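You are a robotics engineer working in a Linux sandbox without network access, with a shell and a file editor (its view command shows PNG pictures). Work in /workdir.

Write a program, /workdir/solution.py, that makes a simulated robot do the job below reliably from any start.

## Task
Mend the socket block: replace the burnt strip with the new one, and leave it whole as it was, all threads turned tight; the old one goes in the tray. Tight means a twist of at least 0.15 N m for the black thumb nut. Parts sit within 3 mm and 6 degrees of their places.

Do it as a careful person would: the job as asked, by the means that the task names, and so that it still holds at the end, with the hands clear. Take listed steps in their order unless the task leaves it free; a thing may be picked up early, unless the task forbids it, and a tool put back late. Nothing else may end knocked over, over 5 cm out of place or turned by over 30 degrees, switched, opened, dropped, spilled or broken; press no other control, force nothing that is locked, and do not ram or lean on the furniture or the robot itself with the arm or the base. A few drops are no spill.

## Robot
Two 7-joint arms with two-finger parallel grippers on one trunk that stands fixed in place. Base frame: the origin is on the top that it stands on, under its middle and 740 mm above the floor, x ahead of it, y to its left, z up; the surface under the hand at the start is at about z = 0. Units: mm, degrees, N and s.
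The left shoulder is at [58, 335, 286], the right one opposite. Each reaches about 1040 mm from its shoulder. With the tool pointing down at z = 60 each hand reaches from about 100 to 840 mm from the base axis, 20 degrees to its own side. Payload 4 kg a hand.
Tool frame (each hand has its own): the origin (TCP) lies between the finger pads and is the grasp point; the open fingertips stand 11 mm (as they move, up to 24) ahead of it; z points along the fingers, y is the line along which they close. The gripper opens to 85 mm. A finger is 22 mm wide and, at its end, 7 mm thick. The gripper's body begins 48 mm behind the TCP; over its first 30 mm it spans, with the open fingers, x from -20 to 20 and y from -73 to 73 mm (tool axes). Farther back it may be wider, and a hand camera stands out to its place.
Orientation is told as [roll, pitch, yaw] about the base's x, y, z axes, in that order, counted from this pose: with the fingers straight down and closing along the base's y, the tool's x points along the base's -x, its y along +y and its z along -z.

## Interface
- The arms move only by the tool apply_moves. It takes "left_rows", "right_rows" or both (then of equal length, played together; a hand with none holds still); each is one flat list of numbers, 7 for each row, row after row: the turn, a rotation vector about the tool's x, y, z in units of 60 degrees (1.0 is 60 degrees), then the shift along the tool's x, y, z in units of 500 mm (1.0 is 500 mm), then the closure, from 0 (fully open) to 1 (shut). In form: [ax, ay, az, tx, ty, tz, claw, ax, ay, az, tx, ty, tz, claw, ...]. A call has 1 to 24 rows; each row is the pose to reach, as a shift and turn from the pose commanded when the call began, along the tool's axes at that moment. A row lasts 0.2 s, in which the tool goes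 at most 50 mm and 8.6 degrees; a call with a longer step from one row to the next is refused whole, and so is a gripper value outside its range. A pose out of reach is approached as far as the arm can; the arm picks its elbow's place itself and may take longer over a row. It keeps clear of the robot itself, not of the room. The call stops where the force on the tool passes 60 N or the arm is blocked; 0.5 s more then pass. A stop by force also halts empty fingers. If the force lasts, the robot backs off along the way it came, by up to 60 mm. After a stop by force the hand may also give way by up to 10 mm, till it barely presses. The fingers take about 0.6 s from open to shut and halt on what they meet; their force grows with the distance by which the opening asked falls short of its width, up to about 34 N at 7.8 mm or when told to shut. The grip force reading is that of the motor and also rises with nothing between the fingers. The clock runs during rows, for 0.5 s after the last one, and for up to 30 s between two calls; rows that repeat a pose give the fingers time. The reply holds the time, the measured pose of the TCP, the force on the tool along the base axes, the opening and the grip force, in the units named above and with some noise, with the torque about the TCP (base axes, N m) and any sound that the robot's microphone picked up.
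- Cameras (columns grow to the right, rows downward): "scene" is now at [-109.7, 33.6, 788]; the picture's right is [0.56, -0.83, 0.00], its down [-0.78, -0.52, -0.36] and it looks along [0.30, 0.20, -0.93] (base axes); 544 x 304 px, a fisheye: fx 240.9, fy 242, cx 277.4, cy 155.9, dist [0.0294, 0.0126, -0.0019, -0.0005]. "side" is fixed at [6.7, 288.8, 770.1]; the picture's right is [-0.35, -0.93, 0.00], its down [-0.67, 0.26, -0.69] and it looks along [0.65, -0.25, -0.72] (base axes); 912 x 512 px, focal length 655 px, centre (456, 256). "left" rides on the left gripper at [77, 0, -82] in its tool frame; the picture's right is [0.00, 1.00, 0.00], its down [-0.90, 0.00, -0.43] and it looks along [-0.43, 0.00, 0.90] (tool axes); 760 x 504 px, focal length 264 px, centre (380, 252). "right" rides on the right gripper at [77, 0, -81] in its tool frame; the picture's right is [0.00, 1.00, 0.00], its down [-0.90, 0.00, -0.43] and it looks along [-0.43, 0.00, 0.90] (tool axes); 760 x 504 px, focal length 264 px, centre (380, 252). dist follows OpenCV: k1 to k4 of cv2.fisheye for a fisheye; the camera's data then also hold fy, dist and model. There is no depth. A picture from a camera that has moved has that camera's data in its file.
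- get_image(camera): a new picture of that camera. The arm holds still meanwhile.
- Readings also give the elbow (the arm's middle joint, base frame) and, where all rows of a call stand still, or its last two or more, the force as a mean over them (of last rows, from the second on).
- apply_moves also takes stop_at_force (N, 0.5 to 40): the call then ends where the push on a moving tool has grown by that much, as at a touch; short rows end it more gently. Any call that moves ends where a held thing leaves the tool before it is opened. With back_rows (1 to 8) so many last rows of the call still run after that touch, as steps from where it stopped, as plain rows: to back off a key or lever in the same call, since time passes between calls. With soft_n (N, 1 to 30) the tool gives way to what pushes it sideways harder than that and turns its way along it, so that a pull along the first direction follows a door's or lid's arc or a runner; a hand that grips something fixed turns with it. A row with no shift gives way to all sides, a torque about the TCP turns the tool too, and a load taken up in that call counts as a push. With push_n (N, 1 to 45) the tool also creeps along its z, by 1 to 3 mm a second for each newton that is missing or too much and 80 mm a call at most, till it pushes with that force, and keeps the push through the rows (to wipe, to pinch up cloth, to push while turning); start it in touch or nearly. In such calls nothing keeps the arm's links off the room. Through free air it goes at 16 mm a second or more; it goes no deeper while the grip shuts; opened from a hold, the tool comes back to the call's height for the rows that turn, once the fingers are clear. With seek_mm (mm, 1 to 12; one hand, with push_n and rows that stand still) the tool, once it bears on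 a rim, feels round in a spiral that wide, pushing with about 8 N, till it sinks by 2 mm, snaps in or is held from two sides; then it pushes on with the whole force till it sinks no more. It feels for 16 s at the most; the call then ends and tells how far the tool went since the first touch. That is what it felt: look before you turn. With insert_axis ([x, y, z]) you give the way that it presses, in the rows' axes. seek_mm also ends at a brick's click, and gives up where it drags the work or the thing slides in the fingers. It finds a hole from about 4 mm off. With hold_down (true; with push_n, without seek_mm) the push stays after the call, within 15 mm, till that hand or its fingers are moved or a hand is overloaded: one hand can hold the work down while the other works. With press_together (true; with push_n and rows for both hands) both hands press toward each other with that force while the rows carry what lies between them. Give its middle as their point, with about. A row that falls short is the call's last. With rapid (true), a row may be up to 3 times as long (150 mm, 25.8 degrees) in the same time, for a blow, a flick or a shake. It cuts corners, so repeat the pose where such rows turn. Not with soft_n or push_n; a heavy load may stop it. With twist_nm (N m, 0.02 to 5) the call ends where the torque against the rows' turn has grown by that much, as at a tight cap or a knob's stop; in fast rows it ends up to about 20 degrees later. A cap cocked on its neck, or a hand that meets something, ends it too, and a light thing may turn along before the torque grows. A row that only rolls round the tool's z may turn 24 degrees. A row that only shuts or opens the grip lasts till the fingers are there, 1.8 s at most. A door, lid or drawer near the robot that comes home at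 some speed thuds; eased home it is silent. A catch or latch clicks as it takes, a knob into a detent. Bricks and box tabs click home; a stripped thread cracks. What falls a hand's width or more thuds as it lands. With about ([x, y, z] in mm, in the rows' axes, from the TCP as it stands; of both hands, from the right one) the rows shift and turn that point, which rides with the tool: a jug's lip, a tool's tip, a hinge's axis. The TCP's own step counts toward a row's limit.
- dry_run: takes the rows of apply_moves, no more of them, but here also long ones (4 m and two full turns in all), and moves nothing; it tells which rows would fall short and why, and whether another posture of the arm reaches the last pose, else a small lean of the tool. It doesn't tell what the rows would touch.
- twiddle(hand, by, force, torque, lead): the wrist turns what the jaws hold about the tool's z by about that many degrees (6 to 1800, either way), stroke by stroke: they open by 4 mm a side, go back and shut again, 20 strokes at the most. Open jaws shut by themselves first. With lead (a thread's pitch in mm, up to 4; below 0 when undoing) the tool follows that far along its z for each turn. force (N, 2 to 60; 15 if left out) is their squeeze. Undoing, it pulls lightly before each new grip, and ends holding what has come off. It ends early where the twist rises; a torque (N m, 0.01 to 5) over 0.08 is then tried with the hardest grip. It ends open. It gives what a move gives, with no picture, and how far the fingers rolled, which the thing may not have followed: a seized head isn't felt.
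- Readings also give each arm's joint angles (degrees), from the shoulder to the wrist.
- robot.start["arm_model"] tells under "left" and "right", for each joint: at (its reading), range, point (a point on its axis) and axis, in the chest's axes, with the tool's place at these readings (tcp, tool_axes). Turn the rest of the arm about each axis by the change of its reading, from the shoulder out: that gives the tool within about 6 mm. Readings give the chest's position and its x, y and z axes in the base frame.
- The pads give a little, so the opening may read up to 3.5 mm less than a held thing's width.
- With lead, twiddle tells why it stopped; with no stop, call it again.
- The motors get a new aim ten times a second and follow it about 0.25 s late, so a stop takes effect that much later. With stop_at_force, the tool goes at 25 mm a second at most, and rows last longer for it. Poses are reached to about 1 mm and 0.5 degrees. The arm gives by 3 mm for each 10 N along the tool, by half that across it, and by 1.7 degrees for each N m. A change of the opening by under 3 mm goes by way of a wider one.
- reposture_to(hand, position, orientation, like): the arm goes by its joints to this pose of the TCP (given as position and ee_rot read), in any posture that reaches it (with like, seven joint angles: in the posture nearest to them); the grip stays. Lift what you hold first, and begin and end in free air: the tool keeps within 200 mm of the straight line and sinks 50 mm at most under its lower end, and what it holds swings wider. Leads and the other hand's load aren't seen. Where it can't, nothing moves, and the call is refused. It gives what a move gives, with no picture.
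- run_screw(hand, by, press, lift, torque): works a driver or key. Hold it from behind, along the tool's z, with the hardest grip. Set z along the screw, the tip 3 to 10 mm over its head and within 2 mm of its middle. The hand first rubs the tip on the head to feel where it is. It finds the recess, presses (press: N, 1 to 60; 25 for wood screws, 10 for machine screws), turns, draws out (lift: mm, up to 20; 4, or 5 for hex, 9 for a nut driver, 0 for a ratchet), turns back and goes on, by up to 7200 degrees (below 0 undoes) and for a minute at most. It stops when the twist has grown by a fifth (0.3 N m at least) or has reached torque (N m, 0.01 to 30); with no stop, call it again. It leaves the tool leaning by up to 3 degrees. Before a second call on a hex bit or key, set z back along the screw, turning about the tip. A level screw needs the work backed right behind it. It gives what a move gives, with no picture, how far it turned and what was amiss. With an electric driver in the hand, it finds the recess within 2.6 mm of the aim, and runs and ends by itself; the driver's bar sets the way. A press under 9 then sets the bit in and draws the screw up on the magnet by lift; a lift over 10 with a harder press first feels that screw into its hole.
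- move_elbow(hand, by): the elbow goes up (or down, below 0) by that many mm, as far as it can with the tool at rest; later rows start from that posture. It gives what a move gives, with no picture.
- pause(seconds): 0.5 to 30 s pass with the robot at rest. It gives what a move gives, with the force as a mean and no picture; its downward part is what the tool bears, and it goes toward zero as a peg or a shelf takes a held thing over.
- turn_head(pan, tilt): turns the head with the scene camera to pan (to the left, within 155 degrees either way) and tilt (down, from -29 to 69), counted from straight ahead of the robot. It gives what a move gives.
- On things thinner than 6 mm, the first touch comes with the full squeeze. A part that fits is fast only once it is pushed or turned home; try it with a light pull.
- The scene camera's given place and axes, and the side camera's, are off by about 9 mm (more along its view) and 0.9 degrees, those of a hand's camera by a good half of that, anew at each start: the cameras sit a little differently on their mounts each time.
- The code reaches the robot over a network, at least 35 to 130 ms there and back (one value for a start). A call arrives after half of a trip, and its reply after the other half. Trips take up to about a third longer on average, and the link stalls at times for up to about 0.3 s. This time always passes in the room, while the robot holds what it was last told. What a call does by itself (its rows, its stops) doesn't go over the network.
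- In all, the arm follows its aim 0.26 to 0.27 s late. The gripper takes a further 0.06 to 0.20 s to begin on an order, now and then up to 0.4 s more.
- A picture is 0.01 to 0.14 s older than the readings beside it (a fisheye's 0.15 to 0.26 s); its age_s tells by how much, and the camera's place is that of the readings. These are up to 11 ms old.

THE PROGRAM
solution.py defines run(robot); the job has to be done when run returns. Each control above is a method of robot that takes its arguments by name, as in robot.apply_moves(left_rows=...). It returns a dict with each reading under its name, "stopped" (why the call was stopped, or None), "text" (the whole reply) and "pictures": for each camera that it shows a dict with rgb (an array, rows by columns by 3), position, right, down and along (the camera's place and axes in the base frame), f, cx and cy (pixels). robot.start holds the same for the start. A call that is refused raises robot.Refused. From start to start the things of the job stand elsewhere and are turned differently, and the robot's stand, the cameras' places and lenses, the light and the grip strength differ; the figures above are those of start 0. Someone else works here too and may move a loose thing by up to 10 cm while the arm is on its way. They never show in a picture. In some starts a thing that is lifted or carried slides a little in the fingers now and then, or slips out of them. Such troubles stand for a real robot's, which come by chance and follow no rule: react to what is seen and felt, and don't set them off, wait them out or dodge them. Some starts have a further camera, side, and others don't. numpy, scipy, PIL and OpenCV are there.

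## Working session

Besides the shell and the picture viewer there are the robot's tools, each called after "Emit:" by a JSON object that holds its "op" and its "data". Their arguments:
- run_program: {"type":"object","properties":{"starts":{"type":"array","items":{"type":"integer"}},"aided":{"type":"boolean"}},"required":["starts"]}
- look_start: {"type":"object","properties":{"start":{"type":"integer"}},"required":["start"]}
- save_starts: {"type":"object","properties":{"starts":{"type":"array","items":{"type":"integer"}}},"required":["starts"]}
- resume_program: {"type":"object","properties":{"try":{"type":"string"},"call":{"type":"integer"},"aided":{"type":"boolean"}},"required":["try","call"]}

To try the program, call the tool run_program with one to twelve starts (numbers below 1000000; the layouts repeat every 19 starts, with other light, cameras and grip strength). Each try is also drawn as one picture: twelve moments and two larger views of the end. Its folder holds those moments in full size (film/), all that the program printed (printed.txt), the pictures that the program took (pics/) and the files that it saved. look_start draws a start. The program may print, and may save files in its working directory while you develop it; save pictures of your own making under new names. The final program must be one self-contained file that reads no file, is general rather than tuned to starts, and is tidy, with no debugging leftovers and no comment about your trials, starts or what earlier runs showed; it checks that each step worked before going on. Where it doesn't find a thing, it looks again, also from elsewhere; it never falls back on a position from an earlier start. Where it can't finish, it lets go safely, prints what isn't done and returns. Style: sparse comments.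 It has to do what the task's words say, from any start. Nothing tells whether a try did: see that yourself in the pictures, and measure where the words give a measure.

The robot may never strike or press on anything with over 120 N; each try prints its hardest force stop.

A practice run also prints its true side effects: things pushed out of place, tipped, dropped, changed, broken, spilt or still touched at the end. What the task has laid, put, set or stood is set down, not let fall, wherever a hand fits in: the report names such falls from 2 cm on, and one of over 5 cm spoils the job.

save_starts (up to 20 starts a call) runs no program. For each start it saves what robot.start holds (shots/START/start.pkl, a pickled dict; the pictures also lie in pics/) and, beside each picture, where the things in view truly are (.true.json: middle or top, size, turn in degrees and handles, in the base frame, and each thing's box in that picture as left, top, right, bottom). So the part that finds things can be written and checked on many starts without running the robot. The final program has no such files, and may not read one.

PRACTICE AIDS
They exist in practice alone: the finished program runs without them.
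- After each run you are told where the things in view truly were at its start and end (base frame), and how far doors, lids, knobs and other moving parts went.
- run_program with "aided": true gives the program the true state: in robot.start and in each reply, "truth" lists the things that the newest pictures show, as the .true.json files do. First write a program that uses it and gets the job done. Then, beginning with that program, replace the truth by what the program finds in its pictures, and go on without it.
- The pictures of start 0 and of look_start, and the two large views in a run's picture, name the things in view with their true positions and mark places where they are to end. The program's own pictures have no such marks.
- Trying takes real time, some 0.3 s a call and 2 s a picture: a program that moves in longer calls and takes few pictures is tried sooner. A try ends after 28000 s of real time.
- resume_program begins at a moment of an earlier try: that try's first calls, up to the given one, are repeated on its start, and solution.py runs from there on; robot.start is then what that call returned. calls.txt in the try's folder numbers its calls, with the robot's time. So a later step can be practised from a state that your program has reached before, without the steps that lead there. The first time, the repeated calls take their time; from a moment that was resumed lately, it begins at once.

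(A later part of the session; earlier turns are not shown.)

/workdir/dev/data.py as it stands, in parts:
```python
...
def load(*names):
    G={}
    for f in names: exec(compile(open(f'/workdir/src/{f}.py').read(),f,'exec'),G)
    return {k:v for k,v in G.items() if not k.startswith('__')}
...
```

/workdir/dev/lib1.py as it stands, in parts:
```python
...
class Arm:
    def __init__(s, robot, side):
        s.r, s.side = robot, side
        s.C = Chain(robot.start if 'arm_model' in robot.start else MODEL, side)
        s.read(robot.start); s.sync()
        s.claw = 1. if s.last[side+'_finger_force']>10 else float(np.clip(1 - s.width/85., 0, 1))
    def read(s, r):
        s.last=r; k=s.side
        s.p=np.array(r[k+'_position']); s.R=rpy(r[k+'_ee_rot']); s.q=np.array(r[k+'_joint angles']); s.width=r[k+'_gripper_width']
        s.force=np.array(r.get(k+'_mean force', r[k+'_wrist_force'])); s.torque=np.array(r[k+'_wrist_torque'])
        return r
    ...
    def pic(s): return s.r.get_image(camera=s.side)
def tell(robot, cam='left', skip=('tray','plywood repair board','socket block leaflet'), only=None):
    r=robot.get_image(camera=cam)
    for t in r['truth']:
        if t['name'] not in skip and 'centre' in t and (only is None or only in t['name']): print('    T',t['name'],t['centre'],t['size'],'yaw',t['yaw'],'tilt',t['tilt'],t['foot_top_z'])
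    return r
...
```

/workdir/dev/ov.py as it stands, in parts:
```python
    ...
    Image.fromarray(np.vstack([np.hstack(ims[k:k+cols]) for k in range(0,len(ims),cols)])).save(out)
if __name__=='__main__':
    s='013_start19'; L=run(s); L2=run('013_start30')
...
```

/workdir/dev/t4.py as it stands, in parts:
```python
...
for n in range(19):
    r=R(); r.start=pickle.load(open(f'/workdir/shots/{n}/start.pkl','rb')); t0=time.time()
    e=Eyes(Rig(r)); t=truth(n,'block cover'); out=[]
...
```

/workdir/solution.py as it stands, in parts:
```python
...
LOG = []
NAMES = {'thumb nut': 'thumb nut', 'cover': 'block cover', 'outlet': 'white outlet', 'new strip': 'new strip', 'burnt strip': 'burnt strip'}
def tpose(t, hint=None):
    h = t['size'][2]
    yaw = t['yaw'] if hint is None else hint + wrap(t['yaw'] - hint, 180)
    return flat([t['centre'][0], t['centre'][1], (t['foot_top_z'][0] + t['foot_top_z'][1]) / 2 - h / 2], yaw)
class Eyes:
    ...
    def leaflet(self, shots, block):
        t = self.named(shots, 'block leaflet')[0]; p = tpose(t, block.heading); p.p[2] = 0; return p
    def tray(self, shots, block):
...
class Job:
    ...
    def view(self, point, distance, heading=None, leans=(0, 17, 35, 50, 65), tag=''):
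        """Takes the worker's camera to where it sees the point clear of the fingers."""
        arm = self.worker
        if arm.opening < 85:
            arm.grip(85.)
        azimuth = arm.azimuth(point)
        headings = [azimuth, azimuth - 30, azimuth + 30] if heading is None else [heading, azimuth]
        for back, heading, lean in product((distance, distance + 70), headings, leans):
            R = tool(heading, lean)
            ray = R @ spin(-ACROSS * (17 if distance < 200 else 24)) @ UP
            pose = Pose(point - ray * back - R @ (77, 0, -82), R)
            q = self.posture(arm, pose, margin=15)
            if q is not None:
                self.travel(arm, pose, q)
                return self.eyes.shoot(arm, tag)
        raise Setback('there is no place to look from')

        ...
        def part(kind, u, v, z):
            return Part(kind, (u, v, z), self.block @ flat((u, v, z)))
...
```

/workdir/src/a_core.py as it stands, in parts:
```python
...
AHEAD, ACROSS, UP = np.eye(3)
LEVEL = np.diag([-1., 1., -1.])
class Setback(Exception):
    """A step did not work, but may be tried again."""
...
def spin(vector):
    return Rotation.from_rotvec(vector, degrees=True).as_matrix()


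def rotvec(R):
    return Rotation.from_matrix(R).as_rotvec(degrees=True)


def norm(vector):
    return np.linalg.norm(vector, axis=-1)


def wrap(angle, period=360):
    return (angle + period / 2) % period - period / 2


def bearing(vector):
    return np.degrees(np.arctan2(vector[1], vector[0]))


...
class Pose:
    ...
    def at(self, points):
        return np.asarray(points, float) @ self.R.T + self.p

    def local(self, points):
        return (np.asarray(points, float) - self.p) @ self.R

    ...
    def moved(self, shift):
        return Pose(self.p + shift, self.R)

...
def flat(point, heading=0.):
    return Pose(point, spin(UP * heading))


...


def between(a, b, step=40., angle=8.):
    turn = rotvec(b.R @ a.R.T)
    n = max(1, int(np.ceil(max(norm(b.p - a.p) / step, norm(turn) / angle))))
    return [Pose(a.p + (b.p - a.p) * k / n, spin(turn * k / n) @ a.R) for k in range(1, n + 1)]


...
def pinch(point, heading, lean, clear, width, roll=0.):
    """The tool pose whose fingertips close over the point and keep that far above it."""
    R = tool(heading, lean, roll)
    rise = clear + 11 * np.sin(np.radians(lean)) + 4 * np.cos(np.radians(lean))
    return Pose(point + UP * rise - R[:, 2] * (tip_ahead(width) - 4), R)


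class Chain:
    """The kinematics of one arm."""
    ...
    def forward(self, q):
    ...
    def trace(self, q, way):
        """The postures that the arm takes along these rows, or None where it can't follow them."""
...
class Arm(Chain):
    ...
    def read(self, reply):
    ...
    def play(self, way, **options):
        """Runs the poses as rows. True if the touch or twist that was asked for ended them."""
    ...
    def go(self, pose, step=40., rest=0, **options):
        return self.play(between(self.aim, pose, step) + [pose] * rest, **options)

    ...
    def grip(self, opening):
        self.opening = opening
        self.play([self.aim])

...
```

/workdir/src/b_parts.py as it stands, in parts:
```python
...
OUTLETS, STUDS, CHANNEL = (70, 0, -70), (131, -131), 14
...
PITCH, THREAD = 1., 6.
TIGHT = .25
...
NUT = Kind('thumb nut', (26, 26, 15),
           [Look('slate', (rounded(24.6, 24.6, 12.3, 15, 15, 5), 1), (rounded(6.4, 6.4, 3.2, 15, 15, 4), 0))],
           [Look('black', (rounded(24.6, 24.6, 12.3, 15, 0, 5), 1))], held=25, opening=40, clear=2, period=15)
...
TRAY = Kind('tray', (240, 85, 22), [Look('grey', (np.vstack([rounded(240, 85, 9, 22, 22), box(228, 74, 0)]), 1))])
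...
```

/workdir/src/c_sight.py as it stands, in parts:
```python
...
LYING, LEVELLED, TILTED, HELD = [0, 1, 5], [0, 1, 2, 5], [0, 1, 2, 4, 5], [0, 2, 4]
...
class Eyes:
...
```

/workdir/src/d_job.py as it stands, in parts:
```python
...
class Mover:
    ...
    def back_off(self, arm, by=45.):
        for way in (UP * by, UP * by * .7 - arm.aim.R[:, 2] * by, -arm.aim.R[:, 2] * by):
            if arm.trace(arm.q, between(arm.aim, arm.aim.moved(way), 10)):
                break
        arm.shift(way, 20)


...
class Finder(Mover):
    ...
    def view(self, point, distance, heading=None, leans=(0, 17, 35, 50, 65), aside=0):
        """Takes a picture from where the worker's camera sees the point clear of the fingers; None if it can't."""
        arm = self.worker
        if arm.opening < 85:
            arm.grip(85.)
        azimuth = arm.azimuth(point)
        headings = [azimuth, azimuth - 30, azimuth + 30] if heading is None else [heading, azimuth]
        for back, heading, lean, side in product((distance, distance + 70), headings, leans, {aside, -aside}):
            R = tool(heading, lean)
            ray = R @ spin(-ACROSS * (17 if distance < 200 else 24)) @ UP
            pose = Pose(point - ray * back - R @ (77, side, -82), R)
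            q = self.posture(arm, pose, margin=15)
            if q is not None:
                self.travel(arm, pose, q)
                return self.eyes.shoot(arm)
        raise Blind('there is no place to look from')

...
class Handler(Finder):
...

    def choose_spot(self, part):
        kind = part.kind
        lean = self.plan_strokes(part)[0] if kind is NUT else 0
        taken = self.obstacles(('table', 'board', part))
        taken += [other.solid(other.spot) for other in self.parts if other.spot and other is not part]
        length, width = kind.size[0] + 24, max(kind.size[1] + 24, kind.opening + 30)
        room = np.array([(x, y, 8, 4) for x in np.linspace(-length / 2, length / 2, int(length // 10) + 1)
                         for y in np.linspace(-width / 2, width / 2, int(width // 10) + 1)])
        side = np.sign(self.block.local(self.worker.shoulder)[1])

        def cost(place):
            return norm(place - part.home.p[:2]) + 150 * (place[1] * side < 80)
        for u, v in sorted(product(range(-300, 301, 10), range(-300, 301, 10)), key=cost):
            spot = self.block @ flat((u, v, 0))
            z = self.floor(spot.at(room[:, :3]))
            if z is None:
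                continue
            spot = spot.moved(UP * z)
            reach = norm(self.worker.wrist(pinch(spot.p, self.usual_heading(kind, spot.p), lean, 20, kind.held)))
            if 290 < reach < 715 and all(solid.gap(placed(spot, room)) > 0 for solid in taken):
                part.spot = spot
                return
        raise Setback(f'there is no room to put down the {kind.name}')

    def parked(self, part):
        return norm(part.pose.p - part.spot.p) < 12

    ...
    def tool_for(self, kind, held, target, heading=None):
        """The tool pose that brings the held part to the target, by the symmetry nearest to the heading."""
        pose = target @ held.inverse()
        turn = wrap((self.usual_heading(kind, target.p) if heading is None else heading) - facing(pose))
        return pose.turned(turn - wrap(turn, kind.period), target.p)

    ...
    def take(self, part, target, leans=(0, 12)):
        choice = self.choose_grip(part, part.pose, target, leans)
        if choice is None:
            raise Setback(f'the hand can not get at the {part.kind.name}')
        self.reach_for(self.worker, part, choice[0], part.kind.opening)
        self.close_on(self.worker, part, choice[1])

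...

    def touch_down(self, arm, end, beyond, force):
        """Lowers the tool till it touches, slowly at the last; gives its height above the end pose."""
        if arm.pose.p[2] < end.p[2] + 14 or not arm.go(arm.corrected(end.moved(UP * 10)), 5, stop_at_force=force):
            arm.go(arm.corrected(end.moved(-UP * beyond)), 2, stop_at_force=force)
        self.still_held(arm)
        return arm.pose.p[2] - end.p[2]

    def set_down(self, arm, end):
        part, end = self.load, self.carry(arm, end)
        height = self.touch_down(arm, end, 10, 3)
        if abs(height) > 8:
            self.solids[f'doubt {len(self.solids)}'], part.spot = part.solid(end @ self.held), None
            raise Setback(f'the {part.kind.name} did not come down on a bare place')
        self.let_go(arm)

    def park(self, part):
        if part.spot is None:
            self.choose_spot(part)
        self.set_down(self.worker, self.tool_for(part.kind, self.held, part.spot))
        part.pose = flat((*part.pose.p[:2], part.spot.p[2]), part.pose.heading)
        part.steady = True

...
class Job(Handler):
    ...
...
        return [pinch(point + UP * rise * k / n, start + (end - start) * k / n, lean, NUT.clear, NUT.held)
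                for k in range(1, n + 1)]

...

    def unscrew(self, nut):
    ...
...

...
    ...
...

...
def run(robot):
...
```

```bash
            ends = ((cost, end) for cost, end in sorted(ends, key=lambda entry: entry[0]) if arm.reaches(end)
                    and all(solid.gap(placed(end, hand_balls(30))) > 4 for solid in things))
            for _, (cost, end) in zip(range(12), ends):
                if self.lowest_way(arm, descent[-1], grip, end, load, solids):
                    plans.append((cost, arm, grip, point, opening, away, start, end))
                    break
            if plans and plans[-1][0] < 400:
                break
        return min(plans, key=lambda plan: plan[0])[1:] if plans else None

    def fetch_strip(self):
        """Brings the new strip to where the worker can take it upright."""
        for _ in range(5):
            if self.choose_grip(self.new, self.new.pose, self.block @ self.new.home):
                return
            self.rest(self.worker)
            plan = self.plan_fetch()
            if plan is None:
                raise Setback('neither hand can get at the new strip')
            arm, grip, point, opening, away, start, end = plan
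            self.reach_for(arm, self.new, grip, opening, away, start)
            self.close_on(arm, self.new, point)
            self.set_down(arm, end)
            self.rest(self.helper)
            self.locate(self.new)
        raise Setback('the new strip is still out of reach')

    def lay_out(self):
        self.locate(self.new)
        self.fetch_strip()
        for part in (*self.outlets, *self.nuts, self.cover):
            self.choose_spot(part)

    def plan_strokes(self, nut):
        """The lean, middle heading and half sweep of the longest strokes that the arm can give the nut."""
        arm, point = self.worker, self.block.at(nut.home.p) + UP * 25
        middle, best = arm.azimuth(point), None
        for lean in (0, 20, 28):
            q = arm.solve(pinch(point, middle, lean, NUT.clear, NUT.held))
            for half in (150, 120, 90, 70, 60, 55, 50, 45, 40, 30) if q is not None else ():
                ways = [self.stroke(point, lean, middle, middle + side * half, 0, 8) for side in (-1, 1)]
                if all(self.passes(arm, arm.trace(q, way), [self.solids['leaflet']], margin=15) for way in ways):
                    best = (lean, middle, half) if best is None or half > best[2] + 15 else best
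                    break
        if best is None:
            raise Stuck('a thumb nut is out of reach')
        return best

    @staticmethod
    def stroke(point, lean, start, end, rise=0., step=None):
        n = max(1, int(np.ceil(abs(end - start) / (step or (8 if lean else 22)))))
        return [pinch(point + UP * rise * k / n, start + (end - start) * k / n, lean, NUT.clear, NUT.held)
                for k in range(1, n + 1)]

    def swing_back(self, point, lean, start, end):
        """Opens the fingers and turns them round the nut for a new stroke."""
        self.worker.grip(NUT.opening)
        self.worker.play([pinch(point, start, lean, NUT.clear, NUT.held)] + self.stroke(point, lean, start, end))

    def unscrew(self, nut):
        arm, point = self.worker, self.block.at(nut.home.p)
        lean, middle, half = self.plan_strokes(nut)
        start, end, lead = middle - half, middle + half, PITCH * half / 180
        risen = np.clip(nut.pose.p[2] - point[2] - 1, 0, THREAD)
        arm.opening = NUT.opening
        self.travel(arm, pinch(point + UP * 30, middle, lean, NUT.clear, NUT.held))
        arm.play(self.stroke(point + UP * 30, lean, middle, start))
        arm.settle(pinch(point + UP * (risen + 18), start, lean, NUT.clear, NUT.held), .8)
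        if arm.go(arm.corrected(pinch(point + UP * risen, start, lean, NUT.clear, NUT.held)), 5, stop_at_force=8):
            raise Setback('the fingers met something on their way down')
        while risen < 2 * THREAD:
            here = point + UP * min(risen, THREAD)
            nut.pose = flat(here, start)
            self.close_on(arm, nut, here)
            self.load = None
            arm.play(self.stroke(here, lean, start, end, lead if lean and risen < THREAD else 0))
            risen += lead
            if risen > THREAD + .1:
                low = arm.aim
                arm.shift(UP * 4, 2, rest=3)
                if arm.force[2] > -1.5:
                    self.load = nut
                    return
                arm.go(low)
            self.swing_back(point + UP * min(risen, THREAD), lean, end, start)
        raise Setback('a thumb nut does not come off')

    def twist(self, point):
        """The mean torque on the tool about the upright through the point."""
        arm, readings = self.worker, []
        for _ in range(6):
            self.rig.call('pause', seconds=.5)
            readings.append(arm.torque[2] + np.cross(arm.pose.p - point, arm.force)[2] / 1000)
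        return np.mean(readings)

    def tighten(self, point, lean, start, end):
        """Turns the nut on in small steps, from a fresh grip. Gives the angle that it took, or None if not tight."""
        arm = self.worker
        self.swing_back(point, lean, start + wrap(facing(arm.aim) - (start + end) / 2) - (start - end) / 2, start)
        idle = self.twist(point)
        arm.grip(0.)
        for heading in np.arange(start - 4, max(end, start - 62), -4):
            arm.go(pinch(point, heading, lean, NUT.clear, NUT.held))
            if arm.torque[2] - idle > TIGHT / 2 and self.twist(point) - idle > TIGHT:
                return True
        return False

    def screw_on(self, nut, lean, middle, half):
        arm, point = self.worker, self.block.at(nut.home.p)
        start, end = middle + half, middle - half
        left, heading = THREAD, middle + wrap(facing(arm.aim) - middle)
        self.load, nut.pose = None, flat(point + UP * THREAD)
        while left > -THREAD:
            lead = PITCH * (heading - end) / 360
            way = self.stroke(point + UP * max(left, 0), lean, heading, end, -lead * (lean > 0 and left > 0),
                              5 if left - lead < .7 else None)
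            met = arm.play(way, twist_nm=.12)
            stop = middle + wrap(facing(arm.pose) - middle)
            left -= PITCH * (heading - stop) / 360
            here = point + UP * max(left, 0)
            if met and self.tighten(here, lean, start, end):
                arm.grip(NUT.opening)
                self.back_off(arm)
                return
            self.swing_back(here, lean, middle + wrap(facing(arm.aim) - middle), start)
            arm.grip(0.)
            if abs(arm.width - NUT.held) > 4:
                raise Setback('the fingers lost the thumb nut')
            heading = start
        raise Setback('a thumb nut does not draw tight')

    def on_stud(self, nut):
        off = nut.pose.p - self.block.at(nut.home.p)
        return norm(off[:2]) < 3 and -4 < off[2] < THREAD + 2.5

    def remove(self, part):
        """Takes a thumb nut or the cover off the block and puts it aside."""
        self.check_block()
        self.locate(part)
        if not self.parked(part):
            self.unscrew(part) if part.kind is NUT and self.on_stud(part) else self.take(part, part.spot)
            self.park(part)

    def remove_outlet(self, outlet):
        arm, last = self.worker, outlet is self.outlets[-1]
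        u = STUDS[-1] if last else OUTLETS[-1]
        if self.holding is None:
            self.check_block()
            self.locate(outlet)
            if self.parked(outlet):
                return
        if self.at_home(outlet) and self.holding != u:
            self.release_block()
            self.travel(arm, pinch(outlet.spot.p + UP * 60, self.block.heading, 0, 0, 40))
            self.hold_block(u, outlet)
        self.take(outlet, outlet.spot)
        arm.shift(UP * 6, 2, rest=3)
        if arm.force[2] < -2:
            arm.shift(-UP * 6, 2)
            self.let_go(arm)
            raise Setback('an outlet does not come off')
        self.park(outlet)
        if last:
            self.release_block()
            self.rest(self.helper)

    def in_tray(self):
        ends = self.tray.pose.local(self.burnt.pose.at(box(*BURNT.size)))
        return np.all(np.abs(ends) < np.array(TRAY.size) / (2, 2, 1) + (0, 0, 3))

    def discard_strip(self):
        self.locate(self.tray)
        self.check_block()
        self.locate(self.burnt)
        if not self.in_tray():
            target = self.tray.pose @ Pose(UP * TRAY_FLOOR)
            self.take(self.burnt, target)
            self.set_down(self.worker, self.tool_for(BURNT, self.held, target))
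            self.locate(self.burnt)
            self.locate(self.tray)
        if not self.in_tray():
            raise Setback('the burnt strip is not in the tray')

    def fit(self, part, mouth, force):
        self.check_block()
        self.locate(part)
        if self.at_home(part):
            return
        if part is self.new:
            self.fetch_strip()
        target = self.block @ part.home
        self.take(part, target)
        self.lower_into_place(self.carry(self.worker, self.tool_for(part.kind, self.held, target)), mouth, force)
        self.let_go(self.worker)
        self.locate(part)
        if not self.at_home(part):
            raise Setback(f'the {part.kind.name} is not in its place')

    def fit_nut(self, nut):
        self.check_block()
        lean, middle, half = self.plan_strokes(nut)
        self.locate(nut)
        target = (self.block @ nut.home).moved(UP * THREAD)
        if self.on_stud(nut):
            self.unscrew(nut)
        else:
            self.take(nut, target, (lean,))
        self.lower_into_place(self.carry(self.worker, self.tool_for(NUT, self.held, target, middle)), 6, 3)
        self.screw_on(nut, lean, middle, half)
        nut.pose = self.block @ nut.home
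        self.locate(nut)
        if not self.at_home(nut):
            raise Setback('a thumb nut is tight before it is down')

    def steps(self):
        ends = list(zip(('far', 'near'), self.nuts))
        places = list(zip(('far', 'middle', 'near'), self.outlets))
        return [('find the block', self.find_block),
                ('find the tray and the new strip', self.look_round),
                ('bring the new strip within reach', self.lay_out),
                *[(f'take off the {end} thumb nut', self.remove, nut) for end, nut in ends],
                ('take off the cover', self.remove, self.cover),
                *[(f'pull off the {place} outlet', self.remove_outlet, outlet) for place, outlet in places],
                ('put the burnt strip in the tray', self.discard_strip),
                ('fit the new strip', self.fit, self.new, 5, 5),
                *[(f'snap on the {place} outlet', self.fit, outlet, 6, 8) for place, outlet in places],
                ('put on the cover', self.fit, self.cover, 16, 5),
                *[(f'screw the {end} thumb nut tight', self.fit_nut, nut) for end, nut in reversed(ends)],
                ('take the hand away', lambda: self.rest(self.worker))]

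    def attempt(self, step, *arguments, tries=7):
        for _ in range(tries):
            try:
                return step(*arguments)
            except Setback as setback:
                print(f'Setback: {setback}.')
                with suppress(Setback):
                    self.recover()
        raise Stuck('a step failed every time')


def run(robot):
    job = Job(robot)
    steps = job.steps()
    try:
        while steps:
            job.attempt(*steps[0][1:])
            steps.pop(0)
        print('The socket block is mended and the burnt strip is in the tray.')
    except Stuck as reason:
        with suppress(Setback, Stuck):
            job.recover()
            job.rest(job.worker)
        print(f'Stopped, as {reason}. Not done: {"; ".join(step[0] for step in steps)}.')
EOF
python3 - <<'EOF'
p='/workdir/src/a_core.py'; s=open(p).read()
s=s.replace("from itertools import chain, product","from contextlib import suppress\nfrom itertools import product")
s=s.replace('''class Stuck(Exception):''','''class Blind(Setback):
    """The camera can't get a view of a place."""


class Stuck(Exception):''')
s=s.replace('''def between(a, b''','''def facing(pose):
    """The heading of a tool pose."""
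    return bearing(pose.R[:, 1]) + 90


def between(a, b''')
open(p,'w').write(s)
p='/workdir/src/b_parts.py'; s=open(p).read()
s=s.replace("        self.long = length > 100\n","        self.long = length > 100\n        self.step = 2. if self.long else 1.5\n")
open(p,'w').write(s)
p='/workdir/src/c_sight.py'; s=open(p).read()
s=s.replace("near.p, radius, 2. if kind.long else 1.5):","near.p, radius, kind.step):")
open(p,'w').write(s)
EOF
```

```text
(no output)
```

```bash
cd /workdir && python3 - <<'EOF'
p='/workdir/src/d_job.py'; s=open(p).read()
def rep(a,b,n=1):
    global s
    assert s.count(a)>=1,a
    assert n is None or s.count(a)==n,(a,s.count(a))
    s=s.replace(a,b)
rep('''clear of the fingers; None if it can't."""''','''clear of the fingers."""''')
rep('''    def choose_spot(self, part):
        kind = part.kind
''','''    def spot(self, part):
        """Where the part is put aside: the nearest bare place that the hand reaches well."""
        if part.spot:
            return part.spot
        kind = part.kind
''')
rep('''                part.spot = spot
                return
''','''                part.spot = spot
                return spot
''')
rep("norm(part.pose.p - part.spot.p) < 12","norm(part.pose.p - self.spot(part).p) < 12")
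rep('''        if part.spot is None:
            self.choose_spot(part)
        self.set_down(self.worker, self.tool_for(part.kind, self.held, part.spot))''','''        self.set_down(self.worker, self.tool_for(part.kind, self.held, self.spot(part)))''')
rep("            self.choose_spot(part)","            self.spot(part)")
rep("outlet.spot","self.spot(outlet)",None)
rep("self.take(part, part.spot)","self.take(part, self.spot(part))")
old=s[s.index('    def swing_back('):s.index('    def unscrew(')]
rep(old,'''    def heading_near(self, middle):
        return middle + wrap(facing(self.worker.aim) - middle)

    def regrip(self, point, lean, middle, heading):
        """Opens the fingers and turns them round the nut for a new stroke."""
        arm, now = self.worker, self.heading_near(middle)
        arm.grip(NUT.opening)
        arm.go(pinch(point, now, lean, NUT.clear, NUT.held))
        arm.play(self.stroke(point, lean, now, heading))

''')
rep("self.swing_back(point + UP * min(risen, THREAD), lean, end, start)","self.regrip(point + UP * min(risen, THREAD), lean, middle, start)")
old=s[s.index('    def tighten('):s.index('    def on_stud(')]
rep(old,'''    def tighten(self, point, lean, middle, half):
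        """Turns the nut on in small steps from a fresh grip. True once it is tight."""
        arm, half = self.worker, min(half, 32)
        self.regrip(point, lean, middle, middle + half)
        idle = self.twist(point)
        arm.grip(0.)
        for pose in self.stroke(point, lean, middle + half, middle - half, step=4):
            arm.go(pose)
            if arm.torque[2] - idle > TIGHT / 2 and self.twist(point) - idle > TIGHT:
                return True
        return False

    def screw_on(self, nut, lean, middle, half):
        arm, point, left = self.worker, self.block.at(nut.home.p), THREAD
        self.load, nut.pose = None, flat(point + UP * THREAD)
        while left > -THREAD:
            start, end = self.heading_near(middle), middle - half
            lead = PITCH * (start - end) / 360
            way = self.stroke(point + UP * max(left, 0), lean, start, end, -lead if lean and left > 0 else 0,
                              5 if left - lead < .7 else None)
            met = arm.play(way, twist_nm=.12)
            left -= PITCH * (start - self.heading_near(middle)) / 360
            here = point + UP * max(left, 0)
            if met and self.tighten(here, lean, middle, half):
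                arm.grip(NUT.opening)
                self.back_off(arm)
                return
            left -= PITCH * met / 6
            self.regrip(here, lean, middle, middle + half)
            arm.grip(0.)
            if abs(arm.width - NUT.held) > 4:
                raise Setback('the fingers lost the thumb nut')
        raise Setback('a thumb nut does not draw tight')

''')
open(p,'w').write(s)
EOF
cat > src/z_dev.py <<'EOF'


# DEV instrumentation
import pickle, sys, time, traceback
np.set_printoptions(precision=1, suppress=True, linewidth=220)
DEV = dict(t=0, log=[], trace=open('trace.txt', 'w'), truth=[], job=None)
NAMES = {'thumb nut': 'thumb nut', 'cover': 'block cover', 'outlet': 'white outlet', 'new strip': 'new strip', 'burnt strip': 'burnt strip', 'tray': 'tray'}
def note(*a):
    line = ' '.join(['%.0f' % DEV['t']] + [('%.2f' % v if isinstance(v, float) else str(v)) for v in a])
    print(line, flush=True); DEV['trace'].write('## ' + line + '\n')
def stack():
    names, fr = [], sys._getframe(2)
    while fr:
        if fr.f_code.co_name not in ('wrapped', 'play', 'go', 'attempt', 'run', 'shift', 'shoot', '<module>') and fr.f_globals is globals(): names.append(fr.f_code.co_name)
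        fr = fr.f_back
    return names
def true_of(kind, pose):
    c = [t for t in DEV['truth'] if NAMES.get(kind.name, '?') in t['name'] and 'centre' in t]
    if not c: return ''
    mid = pose.at(UP * kind.size[2] / 2); t = min(c, key=lambda t: norm(mid - t['centre']))
    return 'err %s yaw %.1f truetilt %s' % ((mid - t['centre']) @ flat((0, 0, 0), DEV['job'].block.heading).R, wrap(pose.heading - t['yaw'], kind.period), t.get('tilt'))
def hook(cls, name, after):
    inner = getattr(cls, name)
    def wrapped(self, *a, **k):
        r = inner(self, *a, **k); after(self, r, *a, **k); return r
    setattr(cls, name, wrapped)
class Spy:
    def __init__(self, robot): self._r, self.n = robot, 0
    def __getattr__(self, name):
        f = getattr(self._r, name)
        if name in ('start', 'Refused'): return f
        def wrapped(**k):
            r = f(**k); self.n += 1; job = DEV['job']; names = stack()
            if 'truth' in r and name == 'get_image': DEV['truth'] = r['truth']
            if name == 'get_image':
                DEV['log'].append(dict(tag=' '.join(names[1:]), cam=k['camera'], truth=[t for t in r.get('truth', []) if 'centre' in t], n=self.n,
                                       arms={a.side: (a.pose.p, a.pose.R, a.q, a.width) for a in job.rig.arms}, mounts={a.side: (m.p, m.R) for a, m in job.eyes.mounts.items()},
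                                       held=job.load and (job.load.kind.name, job.held.p, job.held.R), block=job.block and (job.block.p, job.block.heading)))
                pickle.dump(DEV['log'], open('log.pkl', 'wb'))
                DEV['trace'].write('%d picture %d %s\n' % (self.n, len(DEV['log']) - 1, names[1:5])); return r
            DEV['t'] = r['t']; side = k.get('hand') or ('right' if 'right_rows' in k else 'left' if 'left_rows' in k else job.worker.side)
            DEV['trace'].write('%d %.1f %s %s %s p%s w%.1f f%s tq%s %s %s\n' % (self.n, r['t'], side[0], '<'.join(names[1:4]), {a: b for a, b in k.items() if 'rows' not in a and a not in ('hand', 'position', 'orientation', 'like', 'insert_axis')} or '', r[side + '_position'], r[side + '_gripper_width'], r.get(side + '_mean force', r[side + '_wrist_force']), r[side + '_wrist_torque'], r['stopped'] or '', r.get('heard') or ''))
            DEV['trace'].flush()
            if r.get('heard'): note('  heard', r['heard'], names[1:4])
            if 'seek_mm' in k: note('  seek', r['stopped'], r[side + '_position'], [l for l in r['text'].split('\n') if 'touch' in l or 'seek' in l])
            return r
        return wrapped
_init = Job.__init__
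def init(self, robot): DEV['job'] = self; _init(self, robot if isinstance(robot, Spy) else Spy(robot))
Job.__init__ = init
_attempt = Job.attempt
def attempt(self, step, *a, **k):
    note('====', getattr(step, '__name__', ''), a[0].kind.name if a else '', 'cpu %.0f' % time.process_time()); return _attempt(self, step, *a, **k)
Job.attempt = attempt
def loc(job, p): return job.block.local(p.p), round(wrap(p.heading - job.block.heading), 1), 'tilt %.1f' % p.tilt
hook(Finder, 'locate', lambda s, r, part: note('  located', part.kind.name, *loc(s, part.pose), true_of(part.kind, part.pose)))
hook(Finder, 'study', lambda s, r, part, guess: note('  study', part.kind.name, r, *loc(s, part.pose if r else guess), true_of(part.kind, part.pose) if r else ''))
hook(Finder, 'move_block', lambda s, r, b: note('  block', b.p, b.heading))
hook(Eyes, 'calibrate', lambda s, r, arm, *a: note('  mount', s.mounts[arm].p, rotvec(s.mounts[arm].R)))
hook(Finder, 'look_round', lambda s, r: note('  leaflet', s.eyes.leaflet and loc(s, s.eyes.leaflet)))
hook(Job, 'lay_out', lambda s, r: note('  spots', *[s.block.local(p.spot.p).round() for p in s.parts if p.spot]))
hook(Job, 'plan_fetch', lambda s, r: r and note('  fetch', r[0].side, r[1].p, facing(r[1]), 'lean', np.degrees(np.arccos(-r[1].R[2, 2])), r[3], 'to', r[-1].p))
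hook(Job, 'twist', lambda s, r, p: note('  twist', float(r), 'heading %.0f' % facing(s.worker.pose), s.worker.width))
hook(Handler, 'touch_down', lambda s, r, *a: note('  touch', float(r)))
_lower = Handler.lower_into_place
def lower(s, end, *a):
    try: return _lower(s, end, *a)
    finally: note('  seat', (s.worker.pose.p - end.p) @ s.block.R)
Handler.lower_into_place = lower
_confirm = confirm
def confirm(kind, shots, guess, ways=LYING):
    r = _confirm(kind, shots, guess, ways)
    DEV['trace'].write('   confirm %s %s ways%s moved %s sure %.2f\n' % (kind.name, stack()[:3], ways, r[0].p - guess.p, r[1])); return r
_check = Handler.check_hold
def check(s, arm):
    before = s.held
    try: return _check(s, arm)
    finally: note('  hold', s.load.kind.name, true_of(s.load.kind, arm.pose @ before), 'changed', s.held.p - before.p, rotvec(before.R.T @ s.held.R))
Handler.check_hold = check
EOF
cat > dev/build.sh <<'EOF'
cd /workdir; cat src/a_core.py src/b_parts.py src/c_sight.py src/d_job.py > solution.py
[ "$1" = dev ] && cat src/z_dev.py >> solution.py
[ -n "$2" ] && cat $2 >> solution.py
python3 -c "import ast;ast.parse(open('solution.py').read())"; wc -l solution.py
EOF
cat > dev/fake.py <<'EOF'
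"""Kinematic stand-in for the robot: checks the planning on all layouts without the simulator."""
import sys,pickle,json,glob,time,types,os
import numpy as np
os.chdir('/tmp')
src=''.join(open(f'/workdir/src/{f}.py').read() for f in ('a_core','b_parts','c_sight','d_job','z_dev'))
G={}; exec(compile(src,'sol','exec'),G); globals().update({k:v for k,v in G.items() if not k.startswith('__')})
def truth(s):
    seen={}
    for f in glob.glob(f'/workdir/shots/{s}/pics/*.true.json'):
        for t in json.load(open(f))['things']:
            if 'centre' in t: seen[(t['name'],tuple(t['centre']))]=t
    T=list(seen.values())
    if not any('block leaflet' in t['name'] for t in T): T.append(dict(name='socket block leaflet',centre=[700,-285,133],size=[420,193,265],yaw=180,foot_top_z=[0,265]))
    return T
def tpose(t,hint,z=None):
    return flat([*t['centre'][:2],t['foot_top_z'][0] if z is None else z],hint+wrap(t['yaw']-hint,180))
class Fake:
    class Refused(Exception): pass
    def __init__(s,n):
        s.start=pickle.load(open(f'/workdir/shots/{n}/start.pkl','rb')); s.T=truth(n)
        s.C={k:Chain(s.start,k) for k in ('left','right')}; s.q={k:np.array(s.start[k+'_joint angles']) for k in s.C}
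        s.w={k:85. for k in s.C}; s.t=0; s.swings=0; s.cmd={}; s.pics=0; s.calls=0; s.tq=0
    def named(s,name): return [t for t in s.T if name in t['name']][0]
    def reply(s,stopped=None):
        r=dict(stopped=stopped,t=s.t,text=''); s.calls+=1
        for k,C in s.C.items():
            P=C.forward(s.q[k])[0]
            r.update({k+'_position':P.p,k+'_ee_rot':Rotation.from_matrix(P.R@LEVEL).as_euler('xyz',degrees=True),k+'_joint angles':s.q[k],k+'_gripper_width':s.w[k],k+'_finger_force':0,k+'_wrist_force':[0,0,0],k+'_wrist_torque':[0,0,.4*(s.w[k]<30)]})
        return r
    def pause(s,seconds): s.t+=seconds; return s.reply()
    def apply_moves(s,left_rows=None,right_rows=None,**kw):
        k='left' if left_rows else 'right'; rows=np.array(left_rows or right_rows).reshape(-1,7); C=s.C[k]; P=C.forward(s.q[k])[0]
        way=[P@Pose(r[3:6]*500,spin(r[:3]*60)) for r in rows]; stopped=None
        fr=sys._getframe(1); names=[]; loc={}
        while fr: names.append(fr.f_code.co_name); loc={**fr.f_locals,**loc}; fr=fr.f_back
        if 'stop_at_force' in kw:
            up=None
            if 'hold_block' in names and loc['u'] not in STUDS: up=5
            elif 'touch_down' in names or 'lower_into_place' in names:
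                fr=sys._getframe(1)
                while fr.f_code.co_name not in ('touch_down','lower_into_place'): fr=fr.f_back
                d=fr.f_locals['end'].p[2]-way[-1].p[2]; up=d if d>0 else None
            if up: way=[way[-1].moved(UP*up)]; stopped='touch'
        if 'twist_nm' in kw and loc['left']<.3: way=way[:1]; stopped='twist'
        prev=P
        for p in way:
            if not stopped:
                rv=rotvec(prev.R.T@p.R); assert norm(p.p-prev.p)<50.5 and (norm(rv)<8.7 or (norm(rv[:2])<1 and norm(rv)<24)),(names[:6],rv,p.p-prev.p)
            qs=C.trace(s.q[k],between(prev,p,20,8))
            if qs is None: print('   !! cannot follow',names[2:7],s.q[k]); break
            s.t+=max(.2,np.abs(qs[-1]-s.q[k]).max()/55); s.q[k]=qs[-1]; prev=p
        s.t+=.65
        w=85*(1-rows[-1,6])
        if w<1 and s.cmd.get(k,85)>1: w=loc['part'].kind.held if 'close_on' in names else 25 if 'screw_on' in names else 6 if loc.get('u') in STUDS else 0
        elif w<1: w=s.w[k]
        s.w[k]=w; s.cmd[k]=85*(1-rows[-1,6])
        return s.reply(stopped)
    def reposture_to(s,hand,position,orientation,like):
        s.t+=2+np.abs(s.q[hand]-like).max()/40; s.q[hand]=np.array(like); s.swings+=1; return s.reply()
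class FakeShot(Shot):
    def __init__(s): s.given=s.camera=Pose([0,0,0])
    def hide(s,*a): pass
def stub(f):
    t=f.named('block cover'); B=tpose(t,bearing(t['centre']),0)
    def shoot(e,arm): f.pics+=1; return FakeShot()
    Eyes.shoot=shoot; Eyes.calibrate=lambda e,arm,shots,block:B
    def bare(points): l=B.local(points); return (l[...,1]<330)&(l[...,1]>-240)
    G.update(rough_blocks=lambda shots:[B],find=lambda kind,shots,near,*a,**k:near,confirm=lambda kind,shots,guess,ways=0:(guess,1.),
             find_leaflet=lambda *a:tpose(f.named('block leaflet'),B.heading,0),bare_wood=lambda *a:bare,
             sightings=lambda looks,*a:[tpose(f.named('tray' if looks is TRAY.looks else 'new strip'),B.heading)])
    Handler.check_hold=lambda s,arm:s.eyes.shoot(arm)
if __name__=='__main__':
    verbose='-v' in sys.argv; note0=G['note']
    G['note']=lambda *a: note0(*a) if verbose or a[0].strip() in ('fetch','spots') else None
    for n in [int(a) for a in sys.argv[1:] if a!='-v']:
        f=Fake(n); stub(f); t=time.time(); print(n,'-----')
        run(f)
        print('sim %.0f s, swings %d, pics %d, calls %d, cpu %.0f'%(f.t,f.swings,f.pics,f.calls,time.time()-t))
EOF
cat > dev/allfake.sh <<'EOF'
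cd /workdir
(python3 dev/fake.py 0 1 2 3 4 5 6 7 8 9 > /tmp/f1.txt 2>&1 & python3 dev/fake.py 10 11 12 13 14 15 16 17 18 > /tmp/f2.txt 2>&1; wait); cat /tmp/f1.txt /tmp/f2.txt | sed -E 's/np.float64//g; s/([0-9]\.[0-9])[0-9]+/\1/g; s/  */ /g' | cut -c1-200
EOF
timeout 500 python3 dev/fake.py 0 -v 2>&1 | tail -90
```

```text
0 ==== find_block  cpu 1
19   block [655.  70.   0.] -0.00
19 ==== wrapped  cpu 1
26   study tray True [-283. -138.   10.] 0.00 tilt 0.0 
31   study new strip True [318. -92.  10.] -85.00 tilt 0.0 
31   leaflet (array([  84., -353.,    0.]), np.float64(9.0), 'tilt 0.0')
31 ==== wrapped  cpu 1
32   located new strip [318. -92.  10.] -85.00 tilt 0.0 
36   fetch left [955.7  35.   36.2] -35.00 lean 53.00 80 to [631.  -40.   36.2]
52   touch -0.02
65   study new strip True [  39.9 -110.    10. ] -0.00 tilt 0.0 
65   located new strip [  39.9 -110.    10. ] -0.00 tilt 0.0 
65   spots [130. 120.   0.] [-130.  130.    0.] [ 70. 130.   0.] [  0. 130.   0.] [-70. 130.   0.] [ -0. 220.   0.]
65 ==== remove thumb nut cpu 173
67   block [655.  70.   0.] -0.00
68   located thumb nut [131.  -0.  42.] 0.00 tilt 0.0 
264   touch 0.01
266 ==== remove thumb nut cpu 174
269   block [655.  70.   0.] -0.00
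270   located thumb nut [-131.    0.   42.] 0.00 tilt 0.0 
383   touch 0.01
385 ==== remove cover cpu 175
388   block [655.  70.   0.] -0.00
389   located cover [ 0.  0. 18.] 0.00 tilt 0.0 
402   touch 0.01
404 ==== remove_outlet outlet cpu 175
407   block [655.  70.   0.] -0.00
408   located outlet [70. -0. 34.] 0.00 tilt 0.0 
430   touch 0.01
432 ==== remove_outlet outlet cpu 175
445   touch 0.01
447 ==== remove_outlet outlet cpu 175
469   touch 0.01
476 ==== discard_strip  cpu 176
480   located tray [-283. -138.   10.] 0.00 tilt 0.0 
482   block [655.  70.   0.] -0.00
483   located burnt strip [-0. 14. 18.] 0.00 tilt 0.0 
497   touch 0.02
502   study burnt strip True [-283.1 -137.9   14. ] -0.00 tilt 0.0 
502   located burnt strip [-283.1 -137.9   14. ] -0.00 tilt 0.0 
503   located tray [-283. -138.   10.] 0.00 tilt 0.0 
503 ==== fit new strip cpu 176
505   block [655.  70.   0.] -0.00
507   located new strip [  39.9 -110.    10. ] -0.00 tilt 0.0 
520   seat [-0.  0.  0.]
526   study new strip True [-0. 14. 18.] -0.00 tilt 0.0 
526   located new strip [-0. 14. 18.] -0.00 tilt 0.0 
526 ==== fit outlet cpu 176
527   block [655.  70.   0.] -0.00
528   located outlet [ 69.9 130.    0. ] -0.00 tilt 0.0 
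539   seat [-0.1  0.   0. ]
544   study outlet True [69.9  0.  34. ] -0.00 tilt 0.0 
544   located outlet [69.9  0.  34. ] -0.00 tilt 0.0 
544 ==== fit outlet cpu 177
545   block [655.  70.   0.] -0.00
547   located outlet [ -0.1 130.    0. ] -0.00 tilt 0.0 
558   seat [-0.1  0.   0. ]
562   study outlet True [-0.1  0.  34. ] -0.00 tilt 0.0 
562   located outlet [-0.1  0.  34. ] -0.00 tilt 0.0 
562 ==== fit outlet cpu 177
564   block [655.  70.   0.] -0.00
565   located outlet [-70.1 130.    0. ] -0.00 tilt 0.0 
576   seat [-0.1  0.   0. ]
581   study outlet True [-70.1   0.   34. ] -0.00 tilt 0.0 
581   located outlet [-70.1   0.   34. ] -0.00 tilt 0.0 
581 ==== fit cover cpu 177
582   block [655.  70.   0.] -0.00
584   located cover [ -0.1 220.    0. ] -0.00 tilt 0.0 
599   seat [-0. -0. -0.]
604   study cover True [-0. -0. 18.] -0.00 tilt 0.0 
604   located cover [-0. -0. 18.] -0.00 tilt 0.0 
604 ==== fit_nut thumb nut cpu 177
606   block [655.  70.   0.] -0.00
607   located thumb nut [-130.1  130.     0. ] -15.00 tilt 0.0 
619   seat [-0.1  0.   0. ]
745   twist 0.00 heading 2 40.00
750   twist 0.40 heading -2 25
755   study thumb nut True [-131.    0.   42.] 0.00 tilt 0.0 
755   located thumb nut [-131.    0.   42.] 0.00 tilt 0.0 
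755 ==== fit_nut thumb nut cpu 178
756   block [655.  70.   0.] -0.00
758   located thumb nut [129.9 120.    0. ] -15.00 tilt 0.0 
770   seat [-0.1  0.   0. ]
956   twist 0.00 heading 12 40.00
961   twist 0.40 heading 8 25
966   study thumb nut True [131.  -0.  42.] 0.00 tilt 0.0 
966   located thumb nut [131.  -0.  42.] 0.00 tilt 0.0 
966 ==== <lambda>  cpu 180
The socket block is mended and the burnt strip is in the tray.
sim 969 s, swings 2, pics 84, calls 560, cpu 217
```

```bash
cd /workdir && timeout 550 python3 -c "
import cProfile,pstats,sys
sys.argv=['fake.py','0']
cProfile.run(compile(open('/workdir/dev/fake.py').read(),'fake','exec'),'/tmp/prof')
pstats.Stats('/tmp/prof').sort_stats('cumtime').print_stats(22)
" 2>&1 | cut -c1-160 | tail -42
```

```text
0 -----
36   fetch left [955.7  35.   36.2] -35.00 lean 53.00 80 to [631.  -40.   36.2]
65   spots [130. 120.   0.] [-130.  130.    0.] [ 70. 130.   0.] [  0. 130.   0.] [-70. 130.   0.] [ -0. 220.   0.]
The socket block is mended and the burnt strip is in the tray.
sim 969 s, swings 2, pics 84, calls 560, cpu 275
Tue Dec 22 21:02:29 2026    /tmp/prof

         181834488 function calls (181815711 primitive calls) in 276.502 seconds

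   Ordered by: cumulative time
   List reduced from 2711 to 22 due to restriction <22>

   ncalls  tottime  percall  cumtime  percall filename:lineno(function)
    515/1    0.009    0.000  276.503  276.503 {built-in method builtins.exec}
        1    0.000    0.000  276.503  276.503 fake:1(<module>)
        1    0.000    0.000  274.627  274.627 sol:1544(run)
       18    0.000    0.000  274.523   15.251 sol:1608(attempt)
       18    0.000    0.000  274.522   15.251 sol:1533(attempt)
    63/48    0.001    0.000  264.498    5.510 sol:1580(wrapped)
        1    0.000    0.000  262.966  262.966 sol:1327(lay_out)
        2    0.000    0.000  261.920  130.960 sol:1310(fetch_strip)
        1    0.011    0.011  260.736  260.736 sol:1283(plan_fetch)
      100    0.304    0.003  256.912    2.569 sol:1072(lowest_way)
     7610   12.402    0.002  135.729    0.018 sol:231(trace)
     5499    0.649    0.000  117.770    0.021 {built-in method builtins.any}
  2680183    2.959    0.000  117.125    0.000 sol:1080(<genexpr>)
  2720762    5.027    0.000   67.608    0.000 sol:131(placed)
  2755904   23.406    0.000   49.514    0.000 sol:126(gap)
   422720   13.200    0.000   48.807    0.000 sol:37(rotvec)
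   404435   25.602    0.000   35.709    0.000 sol:177(forward)
  8396506   26.915    0.000   26.915    0.000 {method 'reduce' of 'numpy.ufunc' objects}
  3547023    2.334    0.000   21.437    0.000 {method 'max' of 'numpy.ndarray' objects}
```

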